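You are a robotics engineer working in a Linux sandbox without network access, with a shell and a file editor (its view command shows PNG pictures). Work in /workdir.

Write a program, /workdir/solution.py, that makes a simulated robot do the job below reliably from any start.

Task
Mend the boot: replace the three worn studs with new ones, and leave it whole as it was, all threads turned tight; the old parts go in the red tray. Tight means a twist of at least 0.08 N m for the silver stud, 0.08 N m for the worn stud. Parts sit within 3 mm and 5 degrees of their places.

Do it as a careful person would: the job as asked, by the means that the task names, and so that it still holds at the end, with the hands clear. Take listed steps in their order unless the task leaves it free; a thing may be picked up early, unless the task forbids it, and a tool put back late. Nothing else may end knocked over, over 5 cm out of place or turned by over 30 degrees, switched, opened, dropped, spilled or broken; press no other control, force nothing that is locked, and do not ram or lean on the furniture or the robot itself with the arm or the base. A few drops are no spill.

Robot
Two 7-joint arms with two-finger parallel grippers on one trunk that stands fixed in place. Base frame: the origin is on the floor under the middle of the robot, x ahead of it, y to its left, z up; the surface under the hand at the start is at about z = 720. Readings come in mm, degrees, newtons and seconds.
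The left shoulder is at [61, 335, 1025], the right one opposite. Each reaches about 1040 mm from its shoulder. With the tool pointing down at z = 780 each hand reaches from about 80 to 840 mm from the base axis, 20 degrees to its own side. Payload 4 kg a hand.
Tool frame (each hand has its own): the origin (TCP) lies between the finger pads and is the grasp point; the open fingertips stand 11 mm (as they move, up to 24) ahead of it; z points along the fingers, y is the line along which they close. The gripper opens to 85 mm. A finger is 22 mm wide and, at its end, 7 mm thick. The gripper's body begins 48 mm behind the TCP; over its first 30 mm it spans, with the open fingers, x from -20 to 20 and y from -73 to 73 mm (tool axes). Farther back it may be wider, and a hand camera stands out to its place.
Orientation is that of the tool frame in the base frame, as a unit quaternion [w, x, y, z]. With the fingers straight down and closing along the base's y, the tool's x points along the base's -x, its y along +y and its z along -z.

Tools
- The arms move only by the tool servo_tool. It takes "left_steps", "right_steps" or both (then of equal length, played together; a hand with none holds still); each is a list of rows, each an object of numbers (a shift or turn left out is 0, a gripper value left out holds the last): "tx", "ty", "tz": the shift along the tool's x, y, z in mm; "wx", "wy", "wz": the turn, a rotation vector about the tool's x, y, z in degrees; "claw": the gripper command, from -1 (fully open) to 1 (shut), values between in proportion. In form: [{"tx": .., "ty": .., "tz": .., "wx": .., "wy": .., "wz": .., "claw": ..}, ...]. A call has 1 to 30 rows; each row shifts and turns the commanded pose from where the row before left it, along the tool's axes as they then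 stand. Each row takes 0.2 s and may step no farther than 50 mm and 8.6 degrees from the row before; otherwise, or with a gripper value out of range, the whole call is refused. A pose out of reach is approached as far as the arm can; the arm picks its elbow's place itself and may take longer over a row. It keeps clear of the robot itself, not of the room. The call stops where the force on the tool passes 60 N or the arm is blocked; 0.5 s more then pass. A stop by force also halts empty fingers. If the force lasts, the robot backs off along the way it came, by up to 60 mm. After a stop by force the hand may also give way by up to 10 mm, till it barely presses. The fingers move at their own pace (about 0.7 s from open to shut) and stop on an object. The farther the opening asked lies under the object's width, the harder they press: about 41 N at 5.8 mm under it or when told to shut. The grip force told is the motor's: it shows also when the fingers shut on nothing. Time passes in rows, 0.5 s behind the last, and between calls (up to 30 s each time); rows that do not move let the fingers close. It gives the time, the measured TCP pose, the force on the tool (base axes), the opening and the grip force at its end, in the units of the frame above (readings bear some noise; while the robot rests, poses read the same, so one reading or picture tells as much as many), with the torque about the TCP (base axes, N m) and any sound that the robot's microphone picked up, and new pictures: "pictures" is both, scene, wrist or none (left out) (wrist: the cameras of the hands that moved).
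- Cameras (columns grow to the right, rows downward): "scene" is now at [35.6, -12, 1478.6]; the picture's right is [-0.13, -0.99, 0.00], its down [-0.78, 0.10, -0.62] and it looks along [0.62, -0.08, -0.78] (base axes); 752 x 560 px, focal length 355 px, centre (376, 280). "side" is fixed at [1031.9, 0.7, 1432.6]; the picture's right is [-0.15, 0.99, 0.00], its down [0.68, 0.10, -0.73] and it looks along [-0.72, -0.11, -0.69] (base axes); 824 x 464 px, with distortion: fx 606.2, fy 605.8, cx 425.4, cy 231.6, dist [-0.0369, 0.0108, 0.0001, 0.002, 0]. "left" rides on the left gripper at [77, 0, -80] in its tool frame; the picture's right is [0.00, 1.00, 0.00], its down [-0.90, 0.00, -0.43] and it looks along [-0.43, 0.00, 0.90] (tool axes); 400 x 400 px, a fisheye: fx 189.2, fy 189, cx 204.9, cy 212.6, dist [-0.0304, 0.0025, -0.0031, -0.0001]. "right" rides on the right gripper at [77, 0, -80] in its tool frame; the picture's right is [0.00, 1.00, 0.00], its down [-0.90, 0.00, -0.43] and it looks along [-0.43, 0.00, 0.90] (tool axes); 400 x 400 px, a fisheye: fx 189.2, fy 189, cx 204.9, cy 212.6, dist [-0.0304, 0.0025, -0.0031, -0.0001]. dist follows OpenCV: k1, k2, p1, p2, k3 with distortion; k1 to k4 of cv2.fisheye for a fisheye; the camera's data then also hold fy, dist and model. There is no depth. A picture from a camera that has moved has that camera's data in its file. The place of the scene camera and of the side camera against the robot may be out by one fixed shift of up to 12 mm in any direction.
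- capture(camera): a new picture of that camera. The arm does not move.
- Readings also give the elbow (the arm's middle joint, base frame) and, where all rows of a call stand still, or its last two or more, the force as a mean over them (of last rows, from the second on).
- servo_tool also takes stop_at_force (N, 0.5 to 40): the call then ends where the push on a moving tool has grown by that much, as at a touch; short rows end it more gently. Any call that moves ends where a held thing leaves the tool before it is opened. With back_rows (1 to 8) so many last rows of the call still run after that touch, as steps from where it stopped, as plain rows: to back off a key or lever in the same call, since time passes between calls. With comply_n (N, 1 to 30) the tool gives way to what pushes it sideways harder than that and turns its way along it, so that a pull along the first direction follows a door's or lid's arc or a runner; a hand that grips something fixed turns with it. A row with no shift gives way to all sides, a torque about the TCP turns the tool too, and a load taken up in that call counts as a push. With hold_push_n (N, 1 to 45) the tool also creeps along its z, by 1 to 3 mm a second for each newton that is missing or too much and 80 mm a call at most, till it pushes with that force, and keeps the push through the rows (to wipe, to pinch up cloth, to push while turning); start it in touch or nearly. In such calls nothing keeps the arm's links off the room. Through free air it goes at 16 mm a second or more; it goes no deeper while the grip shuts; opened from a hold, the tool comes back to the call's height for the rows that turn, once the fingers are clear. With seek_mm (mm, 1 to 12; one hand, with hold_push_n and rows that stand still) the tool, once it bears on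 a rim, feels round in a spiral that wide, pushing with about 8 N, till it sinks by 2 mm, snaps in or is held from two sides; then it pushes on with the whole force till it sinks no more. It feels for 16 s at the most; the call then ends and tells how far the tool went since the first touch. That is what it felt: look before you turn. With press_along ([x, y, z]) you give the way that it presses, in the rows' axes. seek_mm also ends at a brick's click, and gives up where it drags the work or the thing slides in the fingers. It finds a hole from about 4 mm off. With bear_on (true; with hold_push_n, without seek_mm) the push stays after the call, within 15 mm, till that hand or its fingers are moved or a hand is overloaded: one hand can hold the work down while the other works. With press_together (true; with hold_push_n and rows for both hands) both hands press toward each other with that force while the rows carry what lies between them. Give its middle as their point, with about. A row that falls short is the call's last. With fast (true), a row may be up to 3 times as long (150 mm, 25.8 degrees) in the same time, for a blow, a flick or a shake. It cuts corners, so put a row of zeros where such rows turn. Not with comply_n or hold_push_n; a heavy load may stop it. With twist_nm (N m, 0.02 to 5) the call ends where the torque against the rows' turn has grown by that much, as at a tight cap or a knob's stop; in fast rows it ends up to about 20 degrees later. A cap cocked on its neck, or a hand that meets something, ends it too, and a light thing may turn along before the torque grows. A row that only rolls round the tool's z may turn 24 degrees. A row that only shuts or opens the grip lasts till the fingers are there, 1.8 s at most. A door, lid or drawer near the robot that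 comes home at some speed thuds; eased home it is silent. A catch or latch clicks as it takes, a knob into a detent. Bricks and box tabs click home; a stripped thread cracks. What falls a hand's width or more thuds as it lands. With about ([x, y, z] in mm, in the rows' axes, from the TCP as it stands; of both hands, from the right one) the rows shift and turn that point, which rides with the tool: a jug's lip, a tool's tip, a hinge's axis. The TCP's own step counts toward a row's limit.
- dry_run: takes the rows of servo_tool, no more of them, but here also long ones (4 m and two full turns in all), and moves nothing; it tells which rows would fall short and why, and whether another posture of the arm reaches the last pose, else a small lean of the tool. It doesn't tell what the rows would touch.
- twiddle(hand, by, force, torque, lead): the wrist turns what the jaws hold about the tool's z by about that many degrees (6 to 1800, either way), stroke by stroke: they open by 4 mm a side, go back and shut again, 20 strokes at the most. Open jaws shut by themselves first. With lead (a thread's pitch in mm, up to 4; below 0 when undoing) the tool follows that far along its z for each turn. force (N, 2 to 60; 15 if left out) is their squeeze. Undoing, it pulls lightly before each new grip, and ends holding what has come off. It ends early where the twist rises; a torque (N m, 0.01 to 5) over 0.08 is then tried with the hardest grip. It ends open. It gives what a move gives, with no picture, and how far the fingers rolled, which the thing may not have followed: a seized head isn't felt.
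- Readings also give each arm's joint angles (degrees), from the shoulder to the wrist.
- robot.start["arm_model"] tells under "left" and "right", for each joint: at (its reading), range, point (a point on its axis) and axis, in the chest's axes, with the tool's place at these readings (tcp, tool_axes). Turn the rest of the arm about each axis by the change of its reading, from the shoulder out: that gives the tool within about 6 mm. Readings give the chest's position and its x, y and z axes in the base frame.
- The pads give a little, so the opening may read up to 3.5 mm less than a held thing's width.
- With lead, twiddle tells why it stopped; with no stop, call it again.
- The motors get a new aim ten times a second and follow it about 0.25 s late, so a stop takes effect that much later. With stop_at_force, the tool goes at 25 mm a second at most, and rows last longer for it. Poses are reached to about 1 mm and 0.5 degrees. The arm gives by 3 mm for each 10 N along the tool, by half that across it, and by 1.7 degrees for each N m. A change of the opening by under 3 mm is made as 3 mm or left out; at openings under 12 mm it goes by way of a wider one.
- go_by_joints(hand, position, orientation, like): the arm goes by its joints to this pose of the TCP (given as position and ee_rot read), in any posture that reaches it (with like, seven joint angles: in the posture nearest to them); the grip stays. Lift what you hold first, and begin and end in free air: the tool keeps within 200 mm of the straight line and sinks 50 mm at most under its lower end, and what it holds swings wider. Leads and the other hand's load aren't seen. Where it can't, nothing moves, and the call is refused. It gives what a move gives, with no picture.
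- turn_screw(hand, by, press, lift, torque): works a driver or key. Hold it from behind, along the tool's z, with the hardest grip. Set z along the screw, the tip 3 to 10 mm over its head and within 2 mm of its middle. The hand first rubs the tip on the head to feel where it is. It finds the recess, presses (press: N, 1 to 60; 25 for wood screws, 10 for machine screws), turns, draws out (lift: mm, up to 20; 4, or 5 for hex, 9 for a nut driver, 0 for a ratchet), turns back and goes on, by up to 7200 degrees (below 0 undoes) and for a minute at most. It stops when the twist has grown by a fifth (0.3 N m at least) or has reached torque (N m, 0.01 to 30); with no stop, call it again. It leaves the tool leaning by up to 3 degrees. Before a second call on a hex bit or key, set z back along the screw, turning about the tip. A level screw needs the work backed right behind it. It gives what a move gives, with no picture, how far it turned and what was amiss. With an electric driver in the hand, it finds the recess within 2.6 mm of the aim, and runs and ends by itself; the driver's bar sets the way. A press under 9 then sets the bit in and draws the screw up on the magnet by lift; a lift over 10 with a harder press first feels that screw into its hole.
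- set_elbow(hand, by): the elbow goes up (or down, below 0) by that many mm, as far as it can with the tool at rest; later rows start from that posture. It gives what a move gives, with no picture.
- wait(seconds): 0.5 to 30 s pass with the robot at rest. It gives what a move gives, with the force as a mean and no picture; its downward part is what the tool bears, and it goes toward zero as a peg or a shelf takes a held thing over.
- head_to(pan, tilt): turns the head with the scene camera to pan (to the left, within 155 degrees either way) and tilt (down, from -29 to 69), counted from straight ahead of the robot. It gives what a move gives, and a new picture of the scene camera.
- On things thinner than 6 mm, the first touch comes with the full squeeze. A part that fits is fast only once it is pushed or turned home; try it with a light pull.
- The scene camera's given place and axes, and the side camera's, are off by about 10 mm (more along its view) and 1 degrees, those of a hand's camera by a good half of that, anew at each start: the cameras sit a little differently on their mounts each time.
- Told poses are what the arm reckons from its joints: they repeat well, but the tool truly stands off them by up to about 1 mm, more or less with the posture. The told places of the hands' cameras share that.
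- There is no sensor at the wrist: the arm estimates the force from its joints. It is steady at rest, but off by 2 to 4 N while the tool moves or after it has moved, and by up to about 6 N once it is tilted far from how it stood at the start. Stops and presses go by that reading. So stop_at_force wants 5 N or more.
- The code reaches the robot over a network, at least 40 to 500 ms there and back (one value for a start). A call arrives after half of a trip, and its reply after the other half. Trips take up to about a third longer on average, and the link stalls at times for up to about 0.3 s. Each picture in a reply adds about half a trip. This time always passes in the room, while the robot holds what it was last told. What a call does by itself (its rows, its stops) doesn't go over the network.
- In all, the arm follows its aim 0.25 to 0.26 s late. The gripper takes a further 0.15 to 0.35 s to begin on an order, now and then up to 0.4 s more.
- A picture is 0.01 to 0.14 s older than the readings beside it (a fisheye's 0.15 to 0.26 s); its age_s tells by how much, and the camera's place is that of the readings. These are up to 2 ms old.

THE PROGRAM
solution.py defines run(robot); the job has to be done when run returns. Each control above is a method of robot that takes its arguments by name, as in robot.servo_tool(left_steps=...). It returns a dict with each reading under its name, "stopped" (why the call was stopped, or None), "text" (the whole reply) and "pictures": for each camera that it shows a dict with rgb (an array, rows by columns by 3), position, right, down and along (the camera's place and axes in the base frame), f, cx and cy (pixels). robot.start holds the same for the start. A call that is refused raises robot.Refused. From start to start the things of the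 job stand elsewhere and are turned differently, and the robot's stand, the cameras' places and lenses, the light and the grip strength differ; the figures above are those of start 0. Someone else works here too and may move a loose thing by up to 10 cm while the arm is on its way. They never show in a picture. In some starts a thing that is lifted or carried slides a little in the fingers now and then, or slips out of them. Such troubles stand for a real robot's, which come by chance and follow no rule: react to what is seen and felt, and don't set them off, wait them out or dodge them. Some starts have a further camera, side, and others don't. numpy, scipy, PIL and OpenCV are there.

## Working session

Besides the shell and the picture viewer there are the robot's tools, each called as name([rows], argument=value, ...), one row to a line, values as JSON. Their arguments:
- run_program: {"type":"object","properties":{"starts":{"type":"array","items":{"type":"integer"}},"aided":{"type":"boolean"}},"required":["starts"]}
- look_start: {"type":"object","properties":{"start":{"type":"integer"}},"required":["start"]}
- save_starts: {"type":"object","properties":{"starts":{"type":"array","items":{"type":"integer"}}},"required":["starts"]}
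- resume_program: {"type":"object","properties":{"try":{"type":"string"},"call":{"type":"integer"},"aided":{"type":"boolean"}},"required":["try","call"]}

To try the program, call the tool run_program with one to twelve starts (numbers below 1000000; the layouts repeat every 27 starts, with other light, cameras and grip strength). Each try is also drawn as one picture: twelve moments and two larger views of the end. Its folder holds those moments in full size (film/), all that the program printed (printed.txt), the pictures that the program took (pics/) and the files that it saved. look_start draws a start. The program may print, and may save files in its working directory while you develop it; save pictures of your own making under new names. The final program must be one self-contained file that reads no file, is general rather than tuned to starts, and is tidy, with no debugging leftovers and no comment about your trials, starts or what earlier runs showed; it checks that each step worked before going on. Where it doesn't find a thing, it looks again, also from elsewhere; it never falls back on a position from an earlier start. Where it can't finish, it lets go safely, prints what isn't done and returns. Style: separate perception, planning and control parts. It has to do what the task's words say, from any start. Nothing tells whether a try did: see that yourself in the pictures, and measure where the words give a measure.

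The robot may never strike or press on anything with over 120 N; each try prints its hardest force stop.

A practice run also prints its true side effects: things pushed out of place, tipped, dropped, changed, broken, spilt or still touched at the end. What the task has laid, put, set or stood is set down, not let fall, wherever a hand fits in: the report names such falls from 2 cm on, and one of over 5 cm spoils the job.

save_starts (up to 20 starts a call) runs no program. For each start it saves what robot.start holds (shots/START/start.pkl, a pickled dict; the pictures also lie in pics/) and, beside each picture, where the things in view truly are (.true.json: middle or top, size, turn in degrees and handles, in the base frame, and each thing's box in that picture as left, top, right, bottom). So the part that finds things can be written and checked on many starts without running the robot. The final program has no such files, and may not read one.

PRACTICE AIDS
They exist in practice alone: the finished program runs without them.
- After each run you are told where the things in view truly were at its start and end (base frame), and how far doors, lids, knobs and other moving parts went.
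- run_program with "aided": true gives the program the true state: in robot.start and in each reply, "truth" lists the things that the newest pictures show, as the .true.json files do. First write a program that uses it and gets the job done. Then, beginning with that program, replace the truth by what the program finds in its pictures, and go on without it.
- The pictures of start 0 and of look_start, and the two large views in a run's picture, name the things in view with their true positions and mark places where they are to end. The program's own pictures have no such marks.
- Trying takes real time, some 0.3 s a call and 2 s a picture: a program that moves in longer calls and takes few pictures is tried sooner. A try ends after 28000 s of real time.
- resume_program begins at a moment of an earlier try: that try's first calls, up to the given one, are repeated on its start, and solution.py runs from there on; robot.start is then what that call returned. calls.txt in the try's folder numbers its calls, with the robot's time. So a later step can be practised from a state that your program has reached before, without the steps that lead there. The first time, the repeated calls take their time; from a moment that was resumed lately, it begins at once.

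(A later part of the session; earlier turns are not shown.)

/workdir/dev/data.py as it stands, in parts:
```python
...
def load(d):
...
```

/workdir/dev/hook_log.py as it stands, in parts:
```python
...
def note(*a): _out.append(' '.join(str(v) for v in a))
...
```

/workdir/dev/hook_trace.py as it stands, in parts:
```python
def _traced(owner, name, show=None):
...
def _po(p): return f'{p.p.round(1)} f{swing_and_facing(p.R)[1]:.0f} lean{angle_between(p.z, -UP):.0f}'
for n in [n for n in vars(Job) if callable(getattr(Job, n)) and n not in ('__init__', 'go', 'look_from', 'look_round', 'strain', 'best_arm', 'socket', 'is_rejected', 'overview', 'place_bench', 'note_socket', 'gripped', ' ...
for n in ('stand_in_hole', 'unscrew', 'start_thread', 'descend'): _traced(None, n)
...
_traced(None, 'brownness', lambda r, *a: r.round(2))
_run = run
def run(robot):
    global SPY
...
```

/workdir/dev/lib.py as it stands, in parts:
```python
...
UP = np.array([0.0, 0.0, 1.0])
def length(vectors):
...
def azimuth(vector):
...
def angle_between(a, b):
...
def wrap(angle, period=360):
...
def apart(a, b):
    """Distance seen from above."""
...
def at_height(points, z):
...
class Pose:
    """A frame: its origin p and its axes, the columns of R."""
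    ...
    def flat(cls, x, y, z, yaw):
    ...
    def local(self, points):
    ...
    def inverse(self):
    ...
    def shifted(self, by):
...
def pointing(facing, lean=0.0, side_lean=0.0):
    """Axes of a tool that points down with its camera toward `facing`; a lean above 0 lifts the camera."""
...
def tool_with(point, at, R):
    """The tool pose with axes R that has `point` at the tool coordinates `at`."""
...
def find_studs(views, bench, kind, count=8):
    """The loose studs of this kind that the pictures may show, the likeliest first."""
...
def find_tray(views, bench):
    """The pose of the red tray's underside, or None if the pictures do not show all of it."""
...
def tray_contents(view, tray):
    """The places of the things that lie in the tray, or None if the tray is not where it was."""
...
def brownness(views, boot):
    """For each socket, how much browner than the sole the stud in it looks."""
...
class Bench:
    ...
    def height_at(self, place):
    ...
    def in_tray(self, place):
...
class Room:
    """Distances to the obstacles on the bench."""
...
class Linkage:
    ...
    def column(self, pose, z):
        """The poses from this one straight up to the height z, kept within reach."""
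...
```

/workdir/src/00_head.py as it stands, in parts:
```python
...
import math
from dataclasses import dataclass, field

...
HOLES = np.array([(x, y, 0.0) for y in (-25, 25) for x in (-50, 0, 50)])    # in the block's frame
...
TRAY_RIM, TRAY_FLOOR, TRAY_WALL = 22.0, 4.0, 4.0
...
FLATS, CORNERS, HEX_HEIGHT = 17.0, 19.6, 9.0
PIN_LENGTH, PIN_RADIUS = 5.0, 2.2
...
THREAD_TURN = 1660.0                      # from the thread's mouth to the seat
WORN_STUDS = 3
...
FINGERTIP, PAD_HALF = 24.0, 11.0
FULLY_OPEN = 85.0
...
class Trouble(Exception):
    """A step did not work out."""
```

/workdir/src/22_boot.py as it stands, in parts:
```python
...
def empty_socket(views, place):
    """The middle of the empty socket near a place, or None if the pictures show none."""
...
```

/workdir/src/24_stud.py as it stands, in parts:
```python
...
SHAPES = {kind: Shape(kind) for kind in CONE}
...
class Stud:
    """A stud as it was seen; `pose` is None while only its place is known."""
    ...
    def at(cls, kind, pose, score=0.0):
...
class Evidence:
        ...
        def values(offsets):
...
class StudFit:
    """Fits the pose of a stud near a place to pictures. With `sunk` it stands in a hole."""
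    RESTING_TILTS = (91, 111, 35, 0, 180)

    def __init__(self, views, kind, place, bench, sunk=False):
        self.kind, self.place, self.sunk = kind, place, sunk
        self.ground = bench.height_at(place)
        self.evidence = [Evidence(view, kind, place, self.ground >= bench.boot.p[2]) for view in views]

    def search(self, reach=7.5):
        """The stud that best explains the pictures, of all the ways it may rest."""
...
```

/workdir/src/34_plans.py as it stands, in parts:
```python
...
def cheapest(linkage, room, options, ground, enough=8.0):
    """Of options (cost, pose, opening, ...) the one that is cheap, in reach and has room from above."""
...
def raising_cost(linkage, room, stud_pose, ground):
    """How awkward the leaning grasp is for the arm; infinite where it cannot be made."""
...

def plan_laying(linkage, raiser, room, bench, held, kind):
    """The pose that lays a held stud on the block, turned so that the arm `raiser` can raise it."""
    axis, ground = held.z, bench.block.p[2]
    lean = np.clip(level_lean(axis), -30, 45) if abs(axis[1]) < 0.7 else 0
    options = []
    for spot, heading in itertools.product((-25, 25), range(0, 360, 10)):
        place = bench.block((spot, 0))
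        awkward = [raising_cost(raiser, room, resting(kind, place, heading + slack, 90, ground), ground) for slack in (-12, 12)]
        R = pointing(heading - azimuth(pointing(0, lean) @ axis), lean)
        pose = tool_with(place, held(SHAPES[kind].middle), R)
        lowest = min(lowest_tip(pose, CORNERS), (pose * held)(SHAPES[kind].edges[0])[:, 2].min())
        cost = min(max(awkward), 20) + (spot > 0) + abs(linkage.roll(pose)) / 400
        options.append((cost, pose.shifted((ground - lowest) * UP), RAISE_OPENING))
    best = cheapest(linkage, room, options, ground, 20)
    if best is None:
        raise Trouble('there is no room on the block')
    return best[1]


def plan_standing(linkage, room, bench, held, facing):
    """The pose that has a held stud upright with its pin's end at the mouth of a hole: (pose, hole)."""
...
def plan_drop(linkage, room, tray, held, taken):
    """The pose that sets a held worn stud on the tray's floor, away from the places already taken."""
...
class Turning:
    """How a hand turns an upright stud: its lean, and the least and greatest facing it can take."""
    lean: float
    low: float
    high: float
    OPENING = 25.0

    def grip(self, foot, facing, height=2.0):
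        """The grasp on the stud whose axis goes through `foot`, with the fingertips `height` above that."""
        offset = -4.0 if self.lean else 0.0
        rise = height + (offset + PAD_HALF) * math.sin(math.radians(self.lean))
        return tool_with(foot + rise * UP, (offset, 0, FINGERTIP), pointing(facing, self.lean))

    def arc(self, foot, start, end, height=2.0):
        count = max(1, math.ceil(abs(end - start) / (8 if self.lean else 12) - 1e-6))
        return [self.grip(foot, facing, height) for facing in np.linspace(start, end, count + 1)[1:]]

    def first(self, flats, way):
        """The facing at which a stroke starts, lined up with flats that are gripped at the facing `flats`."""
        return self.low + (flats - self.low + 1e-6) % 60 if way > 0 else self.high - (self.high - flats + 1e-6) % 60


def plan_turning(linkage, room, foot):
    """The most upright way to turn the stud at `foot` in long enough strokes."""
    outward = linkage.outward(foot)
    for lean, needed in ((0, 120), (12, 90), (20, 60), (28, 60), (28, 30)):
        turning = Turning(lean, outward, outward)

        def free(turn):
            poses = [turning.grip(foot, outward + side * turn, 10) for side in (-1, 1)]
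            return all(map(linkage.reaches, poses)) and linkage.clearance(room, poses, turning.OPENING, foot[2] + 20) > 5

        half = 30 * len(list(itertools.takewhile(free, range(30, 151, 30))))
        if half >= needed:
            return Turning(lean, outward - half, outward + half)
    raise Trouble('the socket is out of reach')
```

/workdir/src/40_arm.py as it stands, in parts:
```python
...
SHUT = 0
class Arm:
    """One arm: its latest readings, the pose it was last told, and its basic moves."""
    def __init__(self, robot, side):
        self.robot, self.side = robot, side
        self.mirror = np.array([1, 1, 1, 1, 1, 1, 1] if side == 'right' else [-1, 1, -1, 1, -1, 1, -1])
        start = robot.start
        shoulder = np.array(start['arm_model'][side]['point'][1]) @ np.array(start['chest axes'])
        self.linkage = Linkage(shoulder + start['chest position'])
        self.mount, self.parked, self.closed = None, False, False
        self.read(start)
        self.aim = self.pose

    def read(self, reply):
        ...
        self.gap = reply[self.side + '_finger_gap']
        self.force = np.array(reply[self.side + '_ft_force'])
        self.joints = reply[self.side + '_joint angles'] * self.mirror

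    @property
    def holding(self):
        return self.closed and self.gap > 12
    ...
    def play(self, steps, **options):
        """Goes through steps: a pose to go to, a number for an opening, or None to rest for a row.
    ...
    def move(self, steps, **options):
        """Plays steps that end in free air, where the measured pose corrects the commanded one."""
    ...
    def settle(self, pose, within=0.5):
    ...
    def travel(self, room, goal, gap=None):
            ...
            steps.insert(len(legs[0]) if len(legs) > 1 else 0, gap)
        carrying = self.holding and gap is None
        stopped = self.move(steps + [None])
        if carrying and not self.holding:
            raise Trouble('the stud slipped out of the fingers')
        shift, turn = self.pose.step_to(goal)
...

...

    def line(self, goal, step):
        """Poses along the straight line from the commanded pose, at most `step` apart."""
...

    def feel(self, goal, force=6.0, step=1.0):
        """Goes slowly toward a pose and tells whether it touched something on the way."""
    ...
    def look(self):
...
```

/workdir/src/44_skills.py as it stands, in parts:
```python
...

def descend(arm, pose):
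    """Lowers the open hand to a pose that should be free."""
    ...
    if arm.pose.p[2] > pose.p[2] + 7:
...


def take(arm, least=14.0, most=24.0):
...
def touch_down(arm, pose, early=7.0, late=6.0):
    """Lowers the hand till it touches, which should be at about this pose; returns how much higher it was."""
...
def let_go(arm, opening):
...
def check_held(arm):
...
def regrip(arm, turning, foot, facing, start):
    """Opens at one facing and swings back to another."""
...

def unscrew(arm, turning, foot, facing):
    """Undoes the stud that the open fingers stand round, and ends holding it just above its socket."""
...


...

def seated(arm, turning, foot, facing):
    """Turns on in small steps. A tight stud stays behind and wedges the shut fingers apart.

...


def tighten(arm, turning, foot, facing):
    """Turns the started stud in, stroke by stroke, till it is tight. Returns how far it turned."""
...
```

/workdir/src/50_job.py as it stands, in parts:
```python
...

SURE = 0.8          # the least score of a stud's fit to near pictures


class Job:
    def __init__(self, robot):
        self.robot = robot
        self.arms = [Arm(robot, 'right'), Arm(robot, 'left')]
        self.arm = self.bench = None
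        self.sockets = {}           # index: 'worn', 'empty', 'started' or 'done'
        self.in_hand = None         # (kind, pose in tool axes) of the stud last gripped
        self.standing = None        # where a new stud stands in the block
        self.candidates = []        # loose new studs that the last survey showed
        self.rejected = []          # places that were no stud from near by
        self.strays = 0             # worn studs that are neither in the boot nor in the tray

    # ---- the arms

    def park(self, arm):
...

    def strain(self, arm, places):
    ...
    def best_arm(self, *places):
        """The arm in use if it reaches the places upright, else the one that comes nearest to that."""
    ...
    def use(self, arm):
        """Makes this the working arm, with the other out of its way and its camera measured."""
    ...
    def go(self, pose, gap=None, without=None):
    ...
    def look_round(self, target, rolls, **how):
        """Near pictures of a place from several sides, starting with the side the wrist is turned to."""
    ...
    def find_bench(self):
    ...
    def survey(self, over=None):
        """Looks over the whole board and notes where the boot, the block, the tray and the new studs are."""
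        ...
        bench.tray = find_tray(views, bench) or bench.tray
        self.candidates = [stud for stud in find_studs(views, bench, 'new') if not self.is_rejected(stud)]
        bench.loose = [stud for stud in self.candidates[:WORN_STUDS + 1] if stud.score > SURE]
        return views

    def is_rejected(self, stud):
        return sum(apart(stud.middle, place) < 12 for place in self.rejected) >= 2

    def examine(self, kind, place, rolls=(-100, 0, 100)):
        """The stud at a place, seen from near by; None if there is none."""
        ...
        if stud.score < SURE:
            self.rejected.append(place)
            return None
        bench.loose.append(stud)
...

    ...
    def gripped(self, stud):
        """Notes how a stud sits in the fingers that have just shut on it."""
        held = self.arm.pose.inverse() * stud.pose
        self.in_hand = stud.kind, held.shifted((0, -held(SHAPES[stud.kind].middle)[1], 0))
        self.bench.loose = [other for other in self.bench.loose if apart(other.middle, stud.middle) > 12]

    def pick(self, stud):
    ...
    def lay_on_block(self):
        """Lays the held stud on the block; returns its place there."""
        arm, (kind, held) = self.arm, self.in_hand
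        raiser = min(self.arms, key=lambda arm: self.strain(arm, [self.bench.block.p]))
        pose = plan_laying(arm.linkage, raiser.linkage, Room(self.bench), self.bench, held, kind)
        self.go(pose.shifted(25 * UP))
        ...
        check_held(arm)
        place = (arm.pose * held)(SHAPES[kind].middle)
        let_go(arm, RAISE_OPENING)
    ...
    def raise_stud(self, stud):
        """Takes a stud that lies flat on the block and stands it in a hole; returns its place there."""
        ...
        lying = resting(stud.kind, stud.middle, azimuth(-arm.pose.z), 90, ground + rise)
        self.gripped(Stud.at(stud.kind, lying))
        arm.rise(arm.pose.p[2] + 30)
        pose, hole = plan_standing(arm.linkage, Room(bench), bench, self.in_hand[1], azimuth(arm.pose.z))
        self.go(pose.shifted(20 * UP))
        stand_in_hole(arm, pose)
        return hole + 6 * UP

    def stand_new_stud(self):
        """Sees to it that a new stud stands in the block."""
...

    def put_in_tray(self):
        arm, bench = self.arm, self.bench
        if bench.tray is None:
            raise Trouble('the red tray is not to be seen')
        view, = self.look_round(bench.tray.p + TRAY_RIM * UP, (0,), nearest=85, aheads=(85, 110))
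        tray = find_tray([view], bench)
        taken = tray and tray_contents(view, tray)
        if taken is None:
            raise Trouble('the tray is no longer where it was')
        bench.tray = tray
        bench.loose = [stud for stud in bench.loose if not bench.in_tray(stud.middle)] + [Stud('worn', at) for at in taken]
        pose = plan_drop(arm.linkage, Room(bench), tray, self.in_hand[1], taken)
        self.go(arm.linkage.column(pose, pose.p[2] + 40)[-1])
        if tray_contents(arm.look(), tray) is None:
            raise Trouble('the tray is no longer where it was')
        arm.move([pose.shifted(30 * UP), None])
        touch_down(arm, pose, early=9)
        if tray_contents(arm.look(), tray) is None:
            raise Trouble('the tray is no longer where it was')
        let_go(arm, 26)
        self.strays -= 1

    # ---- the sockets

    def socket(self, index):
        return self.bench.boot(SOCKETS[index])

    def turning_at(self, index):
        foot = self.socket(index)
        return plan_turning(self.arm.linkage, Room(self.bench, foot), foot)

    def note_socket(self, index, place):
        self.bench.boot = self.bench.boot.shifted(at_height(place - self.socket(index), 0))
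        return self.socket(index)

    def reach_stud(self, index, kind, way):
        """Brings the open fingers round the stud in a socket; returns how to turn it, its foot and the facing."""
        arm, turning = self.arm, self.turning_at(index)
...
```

```bash
cd /workdir && python - <<'P'
import re
def sub(f,a,b,n=1):
    s=open(f).read(); assert s.count(a)>=1,(f,a); open(f,'w').write(s.replace(a,b) if n==0 else s.replace(a,b,n))
A='src/40_arm.py'
sub(A,"""        self.mount, self.parked, self.closed = None, False, False
""","""        self.mount, self.parked, self.closed = None, False, False
        self.load = None            # the loose stud in the fingers, in tool axes
""")
sub(A,"""        self.joints = reply[self.side + '_joint angles'] * self.mirror
""","""        self.joints = reply[self.side + '_joint angles'] * self.mirror
        if not self.holding:
            self.load = None
""")
sub(A,"""        self.force = np.array(reply[self.side + '_ft_force'])
""","")
sub(A,"""        carrying = self.holding and gap is None
        stopped = self.move(steps + [None])
        if carrying and not self.holding:
""","""        carrying = self.load is not None
        stopped = self.move(steps + [None])
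        if carrying and not self.holding:
""")
sub(A,"""    def line(self, goal, step):""","""    def back_off(self):
        \"\"\"Draws the hand up from whatever it was about; it keeps a loose stud and lets go of anything else.\"\"\"
        self.aim = self.pose
        for _ in range(2):
            if self.closed and self.load is None:
                self.play([self.gap + 8] if self.gap < FULLY_OPEN - 8 else [FULLY_OPEN])
            if not self.play(self.linkage.column(self.aim, self.aim.p[2] + 30)[1:] + [None], stop_at_force=15):
                break
            self.load = None

    def line(self, goal, step):""")

P_='src/34_plans.py'
sub(P_,'''    """How a hand turns an upright stud: its lean, and the least and greatest facing it can take."""
    lean: float
    low: float
    high: float
''','''    """How a hand turns an upright stud: its lean, the least and greatest facing, the stud's x in tool axes."""
    lean: float
    low: float
    high: float
    offset: float = 0.0
''')
sub(P_,'''        offset = -4.0 if self.lean else 0.0
        rise = height + (offset + PAD_HALF) * math.sin(math.radians(self.lean))
        return tool_with(foot + rise * UP, (offset, 0, FINGERTIP), pointing(facing, self.lean))
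''','''        rise = height + (self.offset + PAD_HALF) * math.sin(math.radians(self.lean))
        return tool_with(foot + rise * UP, (self.offset, 0, FINGERTIP), pointing(facing, self.lean))
''')
sub(P_,"turning = Turning(lean, outward, outward)","turning = Turning(lean, outward, outward, -4.0 if lean else 0.0)")
sub(P_,"return Turning(lean, outward - half, outward + half)","return replace(turning, low=outward - half, high=outward + half)")
sub(P_,'''def plan_laying(linkage, raiser, room, bench, held, kind):
    """The pose that lays a held stud on the block, turned so that the arm `raiser` can raise it."""
    axis, ground = held.z, bench.block.p[2]
''','''def plan_laying(linkage, raiser, room, bench, held):
    """The pose that lays a held new stud on the block, turned so that the arm `raiser` can raise it."""
    axis, ground, kind = held.z, bench.block.p[2], 'new'
''')
sub('src/00_head.py',"from dataclasses import dataclass, field","from collections import Counter\nfrom dataclasses import dataclass, field, replace")

S='src/44_skills.py'
s=open(S).read()
a=s.index('def unscrew'); b=s.index('def seated')
s=s[:a]+'''def comes_free(arm, turning, foot, facing, height):
    """Draws on the stud that the fingers hold `height` above the sole, and tells whether it comes along."""
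    start = turning.grip(foot, facing, height).p[2]
    arm.play([turning.grip(foot, facing, height + PULL), None, None])
    check_held(arm)
    free = arm.pose.p[2] - start > 0.6 * PULL and not arm.feel(arm.aim.shifted(10 * UP), force=9, step=2)
    check_held(arm)
    return free


def unscrew(arm, turning, foot, facing):
    """Undoes the stud that the open fingers stand round, and ends holding it just above its socket."""
    turned = 0
    while turned < 2 * THREAD_TURN:
        arm.play([SHUT, turning.grip(foot, facing, 2 + PULL), *turning.arc(foot, facing, turning.high, 2 + PULL)])
        turned += turning.high - facing
        if comes_free(arm, turning, foot, turning.high, 2):
            return
        facing = turning.first(turning.high, 1)
        regrip(arm, turning, foot, turning.high, facing)
    raise Trouble('the worn stud does not come off')


def start_thread(arm, turning, foot, grip_height):
    """Sets the held stud on the socket and turns it till it holds against a pull. Returns the last facing."""
    for slid in (0, 0, 2.5, -2.5):
        way = replace(turning, offset=turning.offset + slid)
        contact = way.grip(foot, way.high, grip_height + PIN_LENGTH)
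        arm.settle(contact.shifted(6 * UP))
        check_held(arm)
        height = grip_height + PIN_LENGTH + touch_down(arm, contact, early=6)
        arm.play([way.grip(foot, way.high, height - 3), *way.arc(foot, way.high, way.low, height - 4)])
        pressed = arm.pose.p[2]
        arm.play([way.grip(foot, way.low, height + PULL), None, None])
        check_held(arm)
        if arm.pose.p[2] - pressed < 2.7:
            return way.low
        arm.move([way.grip(foot, way.low, height + 8), *way.arc(foot, way.low, way.high, height + 8)])
    raise Trouble('the thread does not catch')


'''+s[b:]
s=s.replace('''def descend(arm, pose):''','''PULL = 5.0          # how far the arm is told to rise to draw on a stud; it gives, so this makes about 10 N


def descend(arm, pose):''')
open(S,'w').write(s)

sub('src/24_stud.py','''    """Fits the pose of a stud near a place to pictures. With `sunk` it stands in a hole."""''','''    """Fits the pose of a stud near a place to pictures. With `sunk` it stands in a hole, `lift` short of its seat."""''')
sub('src/24_stud.py','''bench, sunk=False):
        self.kind, self.place, self.sunk = kind, place, sunk
        self.ground = bench.height_at(place)
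''','''bench, sunk=False, lift=0.0):
        self.kind, self.place, self.sunk = kind, place, sunk
        self.ground = bench.height_at(place) + lift
''')

J='src/50_job.py'
s=open(J).read()
a=s.index('class Job:'); b=s.index('    # ---- the arms')
s=s[:a]+'''class Job:
    def __init__(self, robot):
        self.robot = robot
        self.arms = [Arm(robot, 'right'), Arm(robot, 'left')]
        self.arm = self.bench = None
        self.sockets = {}           # for each socket with a worn stud at first: 'worn', 'open' or 'done'
        self.standing = None        # where a new stud stands in the block
        self.views = []             # the pictures of the last survey
        self.candidates = []        # the loose new studs that they may show
        self.tried = []             # the places of the studs that were gone for
        self.strays = 0             # worn studs that are neither in the boot nor in the tray

'''+s[b:]
s=s.replace("""        self.candidates = [stud for stud in find_studs(views, bench, 'new') if not self.is_rejected(stud)]
        bench.loose = [stud for stud in self.candidates[:WORN_STUDS + 1] if stud.score > SURE]
        return views

    def is_rejected(self, stud):
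        return sum(apart(stud.middle, place) < 12 for place in self.rejected) >= 2
""","""        self.views, self.candidates = views, find_studs(views, bench, 'new')
        bench.loose = [stud for stud in self.candidates[:WORN_STUDS + 1] if stud.score > SURE]

    def next_of(self, candidates):
        \"\"\"Takes the likeliest stud off a list, but for those that were gone for in vain.\"\"\"
        tries = [sum(apart(stud.middle, place) < 12 for place in self.tried) for stud in candidates]
        place = candidates.pop(np.argmin(tries)).middle
        self.tried.append(place)
        return place
""")
s=s.replace("""            self.rejected.append(place)
""","")
s=s.replace("""        self.in_hand = stud.kind, held.shifted((0, -held(SHAPES[stud.kind].middle)[1], 0))
""","""        self.arm.load = Stud.at(stud.kind, held.shifted((0, -held(SHAPES[stud.kind].middle)[1], 0)))
""")
s=s.replace("""        arm, (kind, held) = self.arm, self.in_hand
""","""        arm, held = self.arm, self.arm.load
""")
s=s.replace("self.bench, held, kind)","self.bench, held.pose)").replace("place = (arm.pose * held)(SHAPES[kind].middle)","place = arm.pose(held.middle)")
s=s.replace("""        self.gripped(Stud.at(stud.kind, lying))
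        arm.rise(arm.pose.p[2] + 30)
        pose, hole = plan_standing(arm.linkage, Room(bench), bench, self.in_hand[1], azimuth(arm.pose.z))
""","""        self.gripped(Stud.at(stud.kind, lying))
        arm.rise(arm.pose.p[2] + 30)
        check_held(arm)
        pose, hole = plan_standing(arm.linkage, Room(bench), bench, arm.load.pose, azimuth(arm.pose.z))
""")
a=s.index('    def stand_new_stud'); b=s.index('    def put_in_tray')
s=s[:a]+'''    def examine_new(self, place):
        on_block = self.bench.height_at(place) == self.bench.block.p[2]
        stud = self.examine('new', place, (-55, 55) if on_block else (-100, 0, 100))
        if stud is None:
            raise Trouble('the new stud is not where it was seen')
        stands = stud.tilt < 10 and apart(self.bench.block(HOLES), stud.middle).min() < 0.5
        self.standing = stud.middle if stands else None
        return stud

    def stand_new_stud(self):
        """Brings a new stud to stand in the block."""
        bench = self.bench
        if not self.arm.load and not self.candidates:
            raise Trouble('no new stud is to be seen')
        place = self.lay_on_block() if self.arm.load else self.next_of(self.candidates)
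        for _ in range(6):
            self.use(self.best_arm(place, bench.block.p))
            stud = self.examine_new(place)
            if self.standing is not None:
                return
            room, ground = Room(bench, stud.middle), bench.block.p[2]
            flat_on_block = bench.height_at(stud.middle) == ground and abs(stud.tilt - 90) < 10
            raisers = [arm for arm in sorted(self.arms, key=lambda arm: self.strain(arm, [place]))
                       if flat_on_block and raising_cost(arm.linkage, room, stud.pose, ground) < 4]
            if raisers:
                self.use(raisers[0])
                place = self.raise_stud(stud)
            else:
                self.pick(stud)
                place = self.lay_on_block()
        raise Trouble('the new stud will not stand in the block')

    def look_in_tray(self):
        """Notes anew where the tray stands, and returns the places of what lies in it."""
        bench = self.bench
        if bench.tray is None:
            raise Trouble('the red tray is not to be seen')
        view, = self.look_round(bench.tray.p + TRAY_RIM * UP, (0,), nearest=85, aheads=(85, 110))
        tray = find_tray([view], bench)
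        taken = tray and tray_contents(view, tray)
        if taken is None:
            raise Trouble('the tray is no longer where it was')
        bench.tray = tray
        bench.loose = [stud for stud in bench.loose if not bench.in_tray(stud.middle)] + [Stud('worn', at) for at in taken]
        return taken

'''+s[b:]
a=s.index('    def put_in_tray'); b=s.index('    # ---- the sockets')
s=s[:a]+'''    def put_in_tray(self):
        arm, bench = self.arm, self.bench
        taken = self.look_in_tray()
        pose = plan_drop(arm.linkage, Room(bench), bench.tray, arm.load.pose, taken)
        self.go(arm.linkage.column(pose, pose.p[2] + 40)[-1])
        if tray_contents(arm.look(), bench.tray) is None:
            raise Trouble('the tray is no longer where it was')
        arm.move([pose.shifted(30 * UP), None])
        touch_down(arm, pose, early=9)
        check_held(arm)
        if tray_contents(arm.look(), bench.tray) is None:
            raise Trouble('the tray is no longer where it was')
        let_go(arm, 26)
        self.strays -= 1

    def count_strays(self):
        taken_out = sum(state != 'worn' for state in self.sockets.values())
        self.strays = max(taken_out - len(self.look_in_tray()), 0)

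    def clear_stray(self):
        """Takes a worn stud that is in the hand, or has got away, to the tray."""
        if not self.arm.load:
            self.count_strays()
            if not self.strays:
                return
            candidates = [stud for stud in find_studs(self.views, self.bench, 'worn') if not self.bench.in_tray(stud.middle)]
            if not candidates:
                raise Trouble('a worn stud is not to be seen')
            place = self.next_of(candidates)
            self.use(self.best_arm(place, self.bench.tray.p))
            stud = self.examine('worn', place)
            if stud is None:
                raise Trouble('the worn stud is not where it was seen')
            self.pick(stud)
        self.put_in_tray()

'''+s[b:]
a=s.index('    def note_socket')
s=s[:a]+'''    def inspect_socket(self, index, kind):
        """Looks at a socket from near by and notes its place. Returns the stud in it, or None if it is empty."""
        place = self.socket(index)
        views = self.look_round(place + 5 * UP, (-60, 60), nearest=55)
        stud = max((StudFit(views, kind, place + (5 + lift) * UP, self.bench, sunk=True, lift=lift).search()
                    for lift in (0, 2.3, 4.6)), key=lambda stud: stud.score)
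        if stud.score < SURE_ON_SOLE:
            stud = None
        foot = stud.pose.p if stud else empty_socket(views, place)
        if foot is None:
            raise Trouble('neither a stud nor an empty socket is to be seen')
        self.bench.boot = self.bench.boot.shifted(at_height(foot - place, 0))
        return stud

    def reach_stud(self, index, stud, way):
        """Brings the open fingers round the stud in a socket; returns how to turn it, its foot and the facing."""
        arm, turning, foot = self.arm, self.turning_at(index), self.socket(index)
        facing = turning.first(stud.heading + 90, way)
        pose = turning.grip(foot, facing)
        self.go(arm.linkage.column(pose, pose.p[2] + 30)[-1], turning.OPENING, foot)
        descend(arm, pose)
        return turning, foot, facing

    def remove_worn(self, index):
        arm, stud = self.arm, self.inspect_socket(index, 'worn')
        if stud:
            turning, foot, facing = self.reach_stud(index, stud, 1)
            unscrew(arm, turning, foot, facing)
            arm.load = Stud.at('worn', turning.grip(foot, 0).inverse() * Pose.flat(*foot + (PIN_LENGTH - 0.5) * UP, 90))
        self.sockets[index] = 'open'
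        self.strays += 1
        if not stud:
            raise Trouble('the worn stud has left its socket')
        self.put_in_tray()

    def bring_new(self, index):
        """Takes the stud that stands in the block and starts it in a socket; returns as reach_stud does."""
        arm, turning, grip_height = self.arm, self.turning_at(index), 1.5
        place, self.standing = self.standing, None
        stud = self.examine_new(place)
        if self.standing is None:
            raise Trouble('the new stud no longer stands in the block')
        hole = stud.pose.p
        options = [(abs(wrap(facing - turning.high)) / 400, turning.grip(hole, facing, grip_height), 30)
                   for facing in stud.heading + np.arange(30, 360, 60)]
        best = cheapest(arm.linkage, Room(self.bench, hole), options, hole[2], 15)
        if best is None:
            raise Trouble('there is no room to grip the stud in the block')
        pose = best[1]
        self.go(pose.shifted(30 * UP), 30, hole)
        descend(arm, pose)
        self.standing = None
        take(arm, most=FLATS + 1)
        self.gripped(stud)
        foot = self.socket(index)
        self.go(arm.linkage.column(turning.grip(foot, turning.high), foot[2] + 65)[-1])
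        self.go(turning.grip(foot, turning.high, grip_height + PIN_LENGTH + 12), without=foot)
        return turning, foot, start_thread(arm, turning, foot, grip_height)

    def resume_new(self, index, stud):
        """Sees to it that the new stud left in a socket sits in the thread; returns as reach_stud does."""
        arm = self.arm
        turning, foot, facing = self.reach_stud(index, stud, -1)
        take(arm)
        if comes_free(arm, turning, foot, facing, 2):
            arm.load = Stud.at('new', turning.grip(foot, 0).inverse() * Pose.flat(*foot + (PIN_LENGTH - 0.5) * UP, 90))
            self.go(turning.grip(foot, turning.high, 17), without=foot)
            facing = start_thread(arm, turning, foot, 2.5 - PIN_LENGTH)
        return turning, foot, facing

    def arm_for_socket(self, index, *places):
        self.use(self.best_arm(self.socket(index) + 10 * UP, self.bench.block.p, *places))

    def change_stud(self, index):
        """Takes the work on one socket on from where it stands."""
        if self.sockets[index] == 'worn':
            if self.standing is None:
                self.stand_new_stud()
            self.arm_for_socket(index, *[tray.p for tray in [self.bench.tray] if tray])
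            self.remove_worn(index)
        elif self.arm.load:
            self.stand_new_stud()
        self.arm_for_socket(index)
        stud = self.inspect_socket(index, 'new')
        if not stud and self.standing is None:
            self.stand_new_stud()
            self.arm_for_socket(index)
            stud = self.inspect_socket(index, 'new')
        turning, foot, facing = self.resume_new(index, stud) if stud else self.bring_new(index)
        self.arm.load = None
        tighten(self.arm, turning, foot, facing)
        self.arm.rise(self.arm.pose.p[2] + 35)
        self.sockets[index] = 'done'

    # ---- the whole

    def begin(self):
        self.survey(self.find_bench())
        worn = np.argsort(brownness(self.views[:7], self.bench.boot))[-WORN_STUDS:]
        self.sockets = {int(index): 'worn' for index in sorted(worn, key=lambda index: self.strain(self.arm, [self.socket(index)]))}

    def review(self):
        """Looks the finished work over, and notes what is amiss."""
        self.survey()
        for index in np.flatnonzero(brownness(self.views, self.bench.boot) > BROWN):
            self.sockets[int(index)] = 'worn'
        self.count_strays()

    def chores(self):
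        """What is left to do: sockets by their index, and 'stray'."""
        return ['stray'] * bool(self.strays) + [index for index, state in self.sockets.items() if state != 'done']

    def work(self):
        setbacks, upset, reviewed = Counter(), False, False
        while not reviewed or self.chores():
            chores = self.chores() or ['review' if self.sockets else 'begin']
            if self.arm and self.arm.load:
                chores = [chore for chore in chores if (chore == 'stray') == (self.arm.load.kind == 'worn')] or chores
            chore = min(chores, key=lambda chore: setbacks[chore] // 3)
            if setbacks[chore] >= PATIENCE:
                break
            try:
                if upset:
                    self.recover(chore)
                upset = reviewed = False
                if chore == 'begin':
                    self.begin()
                elif chore == 'review':
                    self.review()
                    reviewed = True
                elif chore == 'stray':
                    self.clear_stray()
                else:
                    self.change_stud(chore)
            except (Trouble, self.robot.Refused) as trouble:
                print(f'Setback: {trouble}.')
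                setbacks[chore] += 1
                upset = True
                if self.arm:
                    self.arm.back_off()

    def recover(self, chore):
        if self.arm and not self.arm.load:
            self.park(self.arm)
        if chore not in ('begin', 'review'):
            self.survey()

    def end(self):
        for arm in self.arms:
            self.park(arm)
        for chore in self.chores():
            print('Not done:', chore)


def run(robot):
    job = Job(robot)
    job.work()
    job.end()
'''
s=s.replace("SURE = 0.8          # the least score of a stud's fit to near pictures\n","""SURE, SURE_ON_SOLE = 0.8, 1.0       # the least scores of a stud's fit to near pictures
BROWN = 0.12                        # the least brownness of a worn stud
PATIENCE = 9                        # the most setbacks in one chore
""")
open(J,'w').write(s)

H='dev/hook_trace.py'
s=open(H).read()
s=s.replace("'strain', 'best_arm',","'strain', 'chores', 'next_of', 'arm_for_socket', 'best_arm',")
s=s.replace("_run = run\n","""_traced(None, 'comes_free', lambda r, *a: r)
def _inhand(arm, why):
    if not arm.holding or 'truth' not in SPY.start: return
    tag = SPY.tag; SPY.tag = 'held ' + why
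    o = arm.robot.capture(camera=arm.side); SPY.tag = tag
    S = [t for t in o.get('truth') or [] if t['name'] in ('silver stud', 'worn stud')]
    t = min(S, key=lambda t: length(np.array(t['centre']) - arm.pose.p), default=None)
    note('  = held', why, t and (arm.pose.local(np.array(t['centre'])).round(1), t['tilt']), 'thought', arm.load and (arm.load.middle.round(1), round(angle_between(arm.pose.R @ arm.load.pose.z, UP))))
_g = Job.gripped
def _gr(s, stud): _g(s, stud); _inhand(s.arm, 'grip')
Job.gripped = _gr
_tr = Arm.travel
def _trav(s, *a, **k): _tr(s, *a, **k); _inhand(s, 'travel')
Arm.travel = _trav
_run = run
""")
open(H,'w').write(s)
P
sed -i 's/    def lay_on_block(self):\n        """Lays/XX/' src/50_job.py; grep -n "in_hand" src/*.py; ./build.sh dev/hook_log.py dev/hook_trace.py && python -c "import solution"
```

```text
(no output)
```

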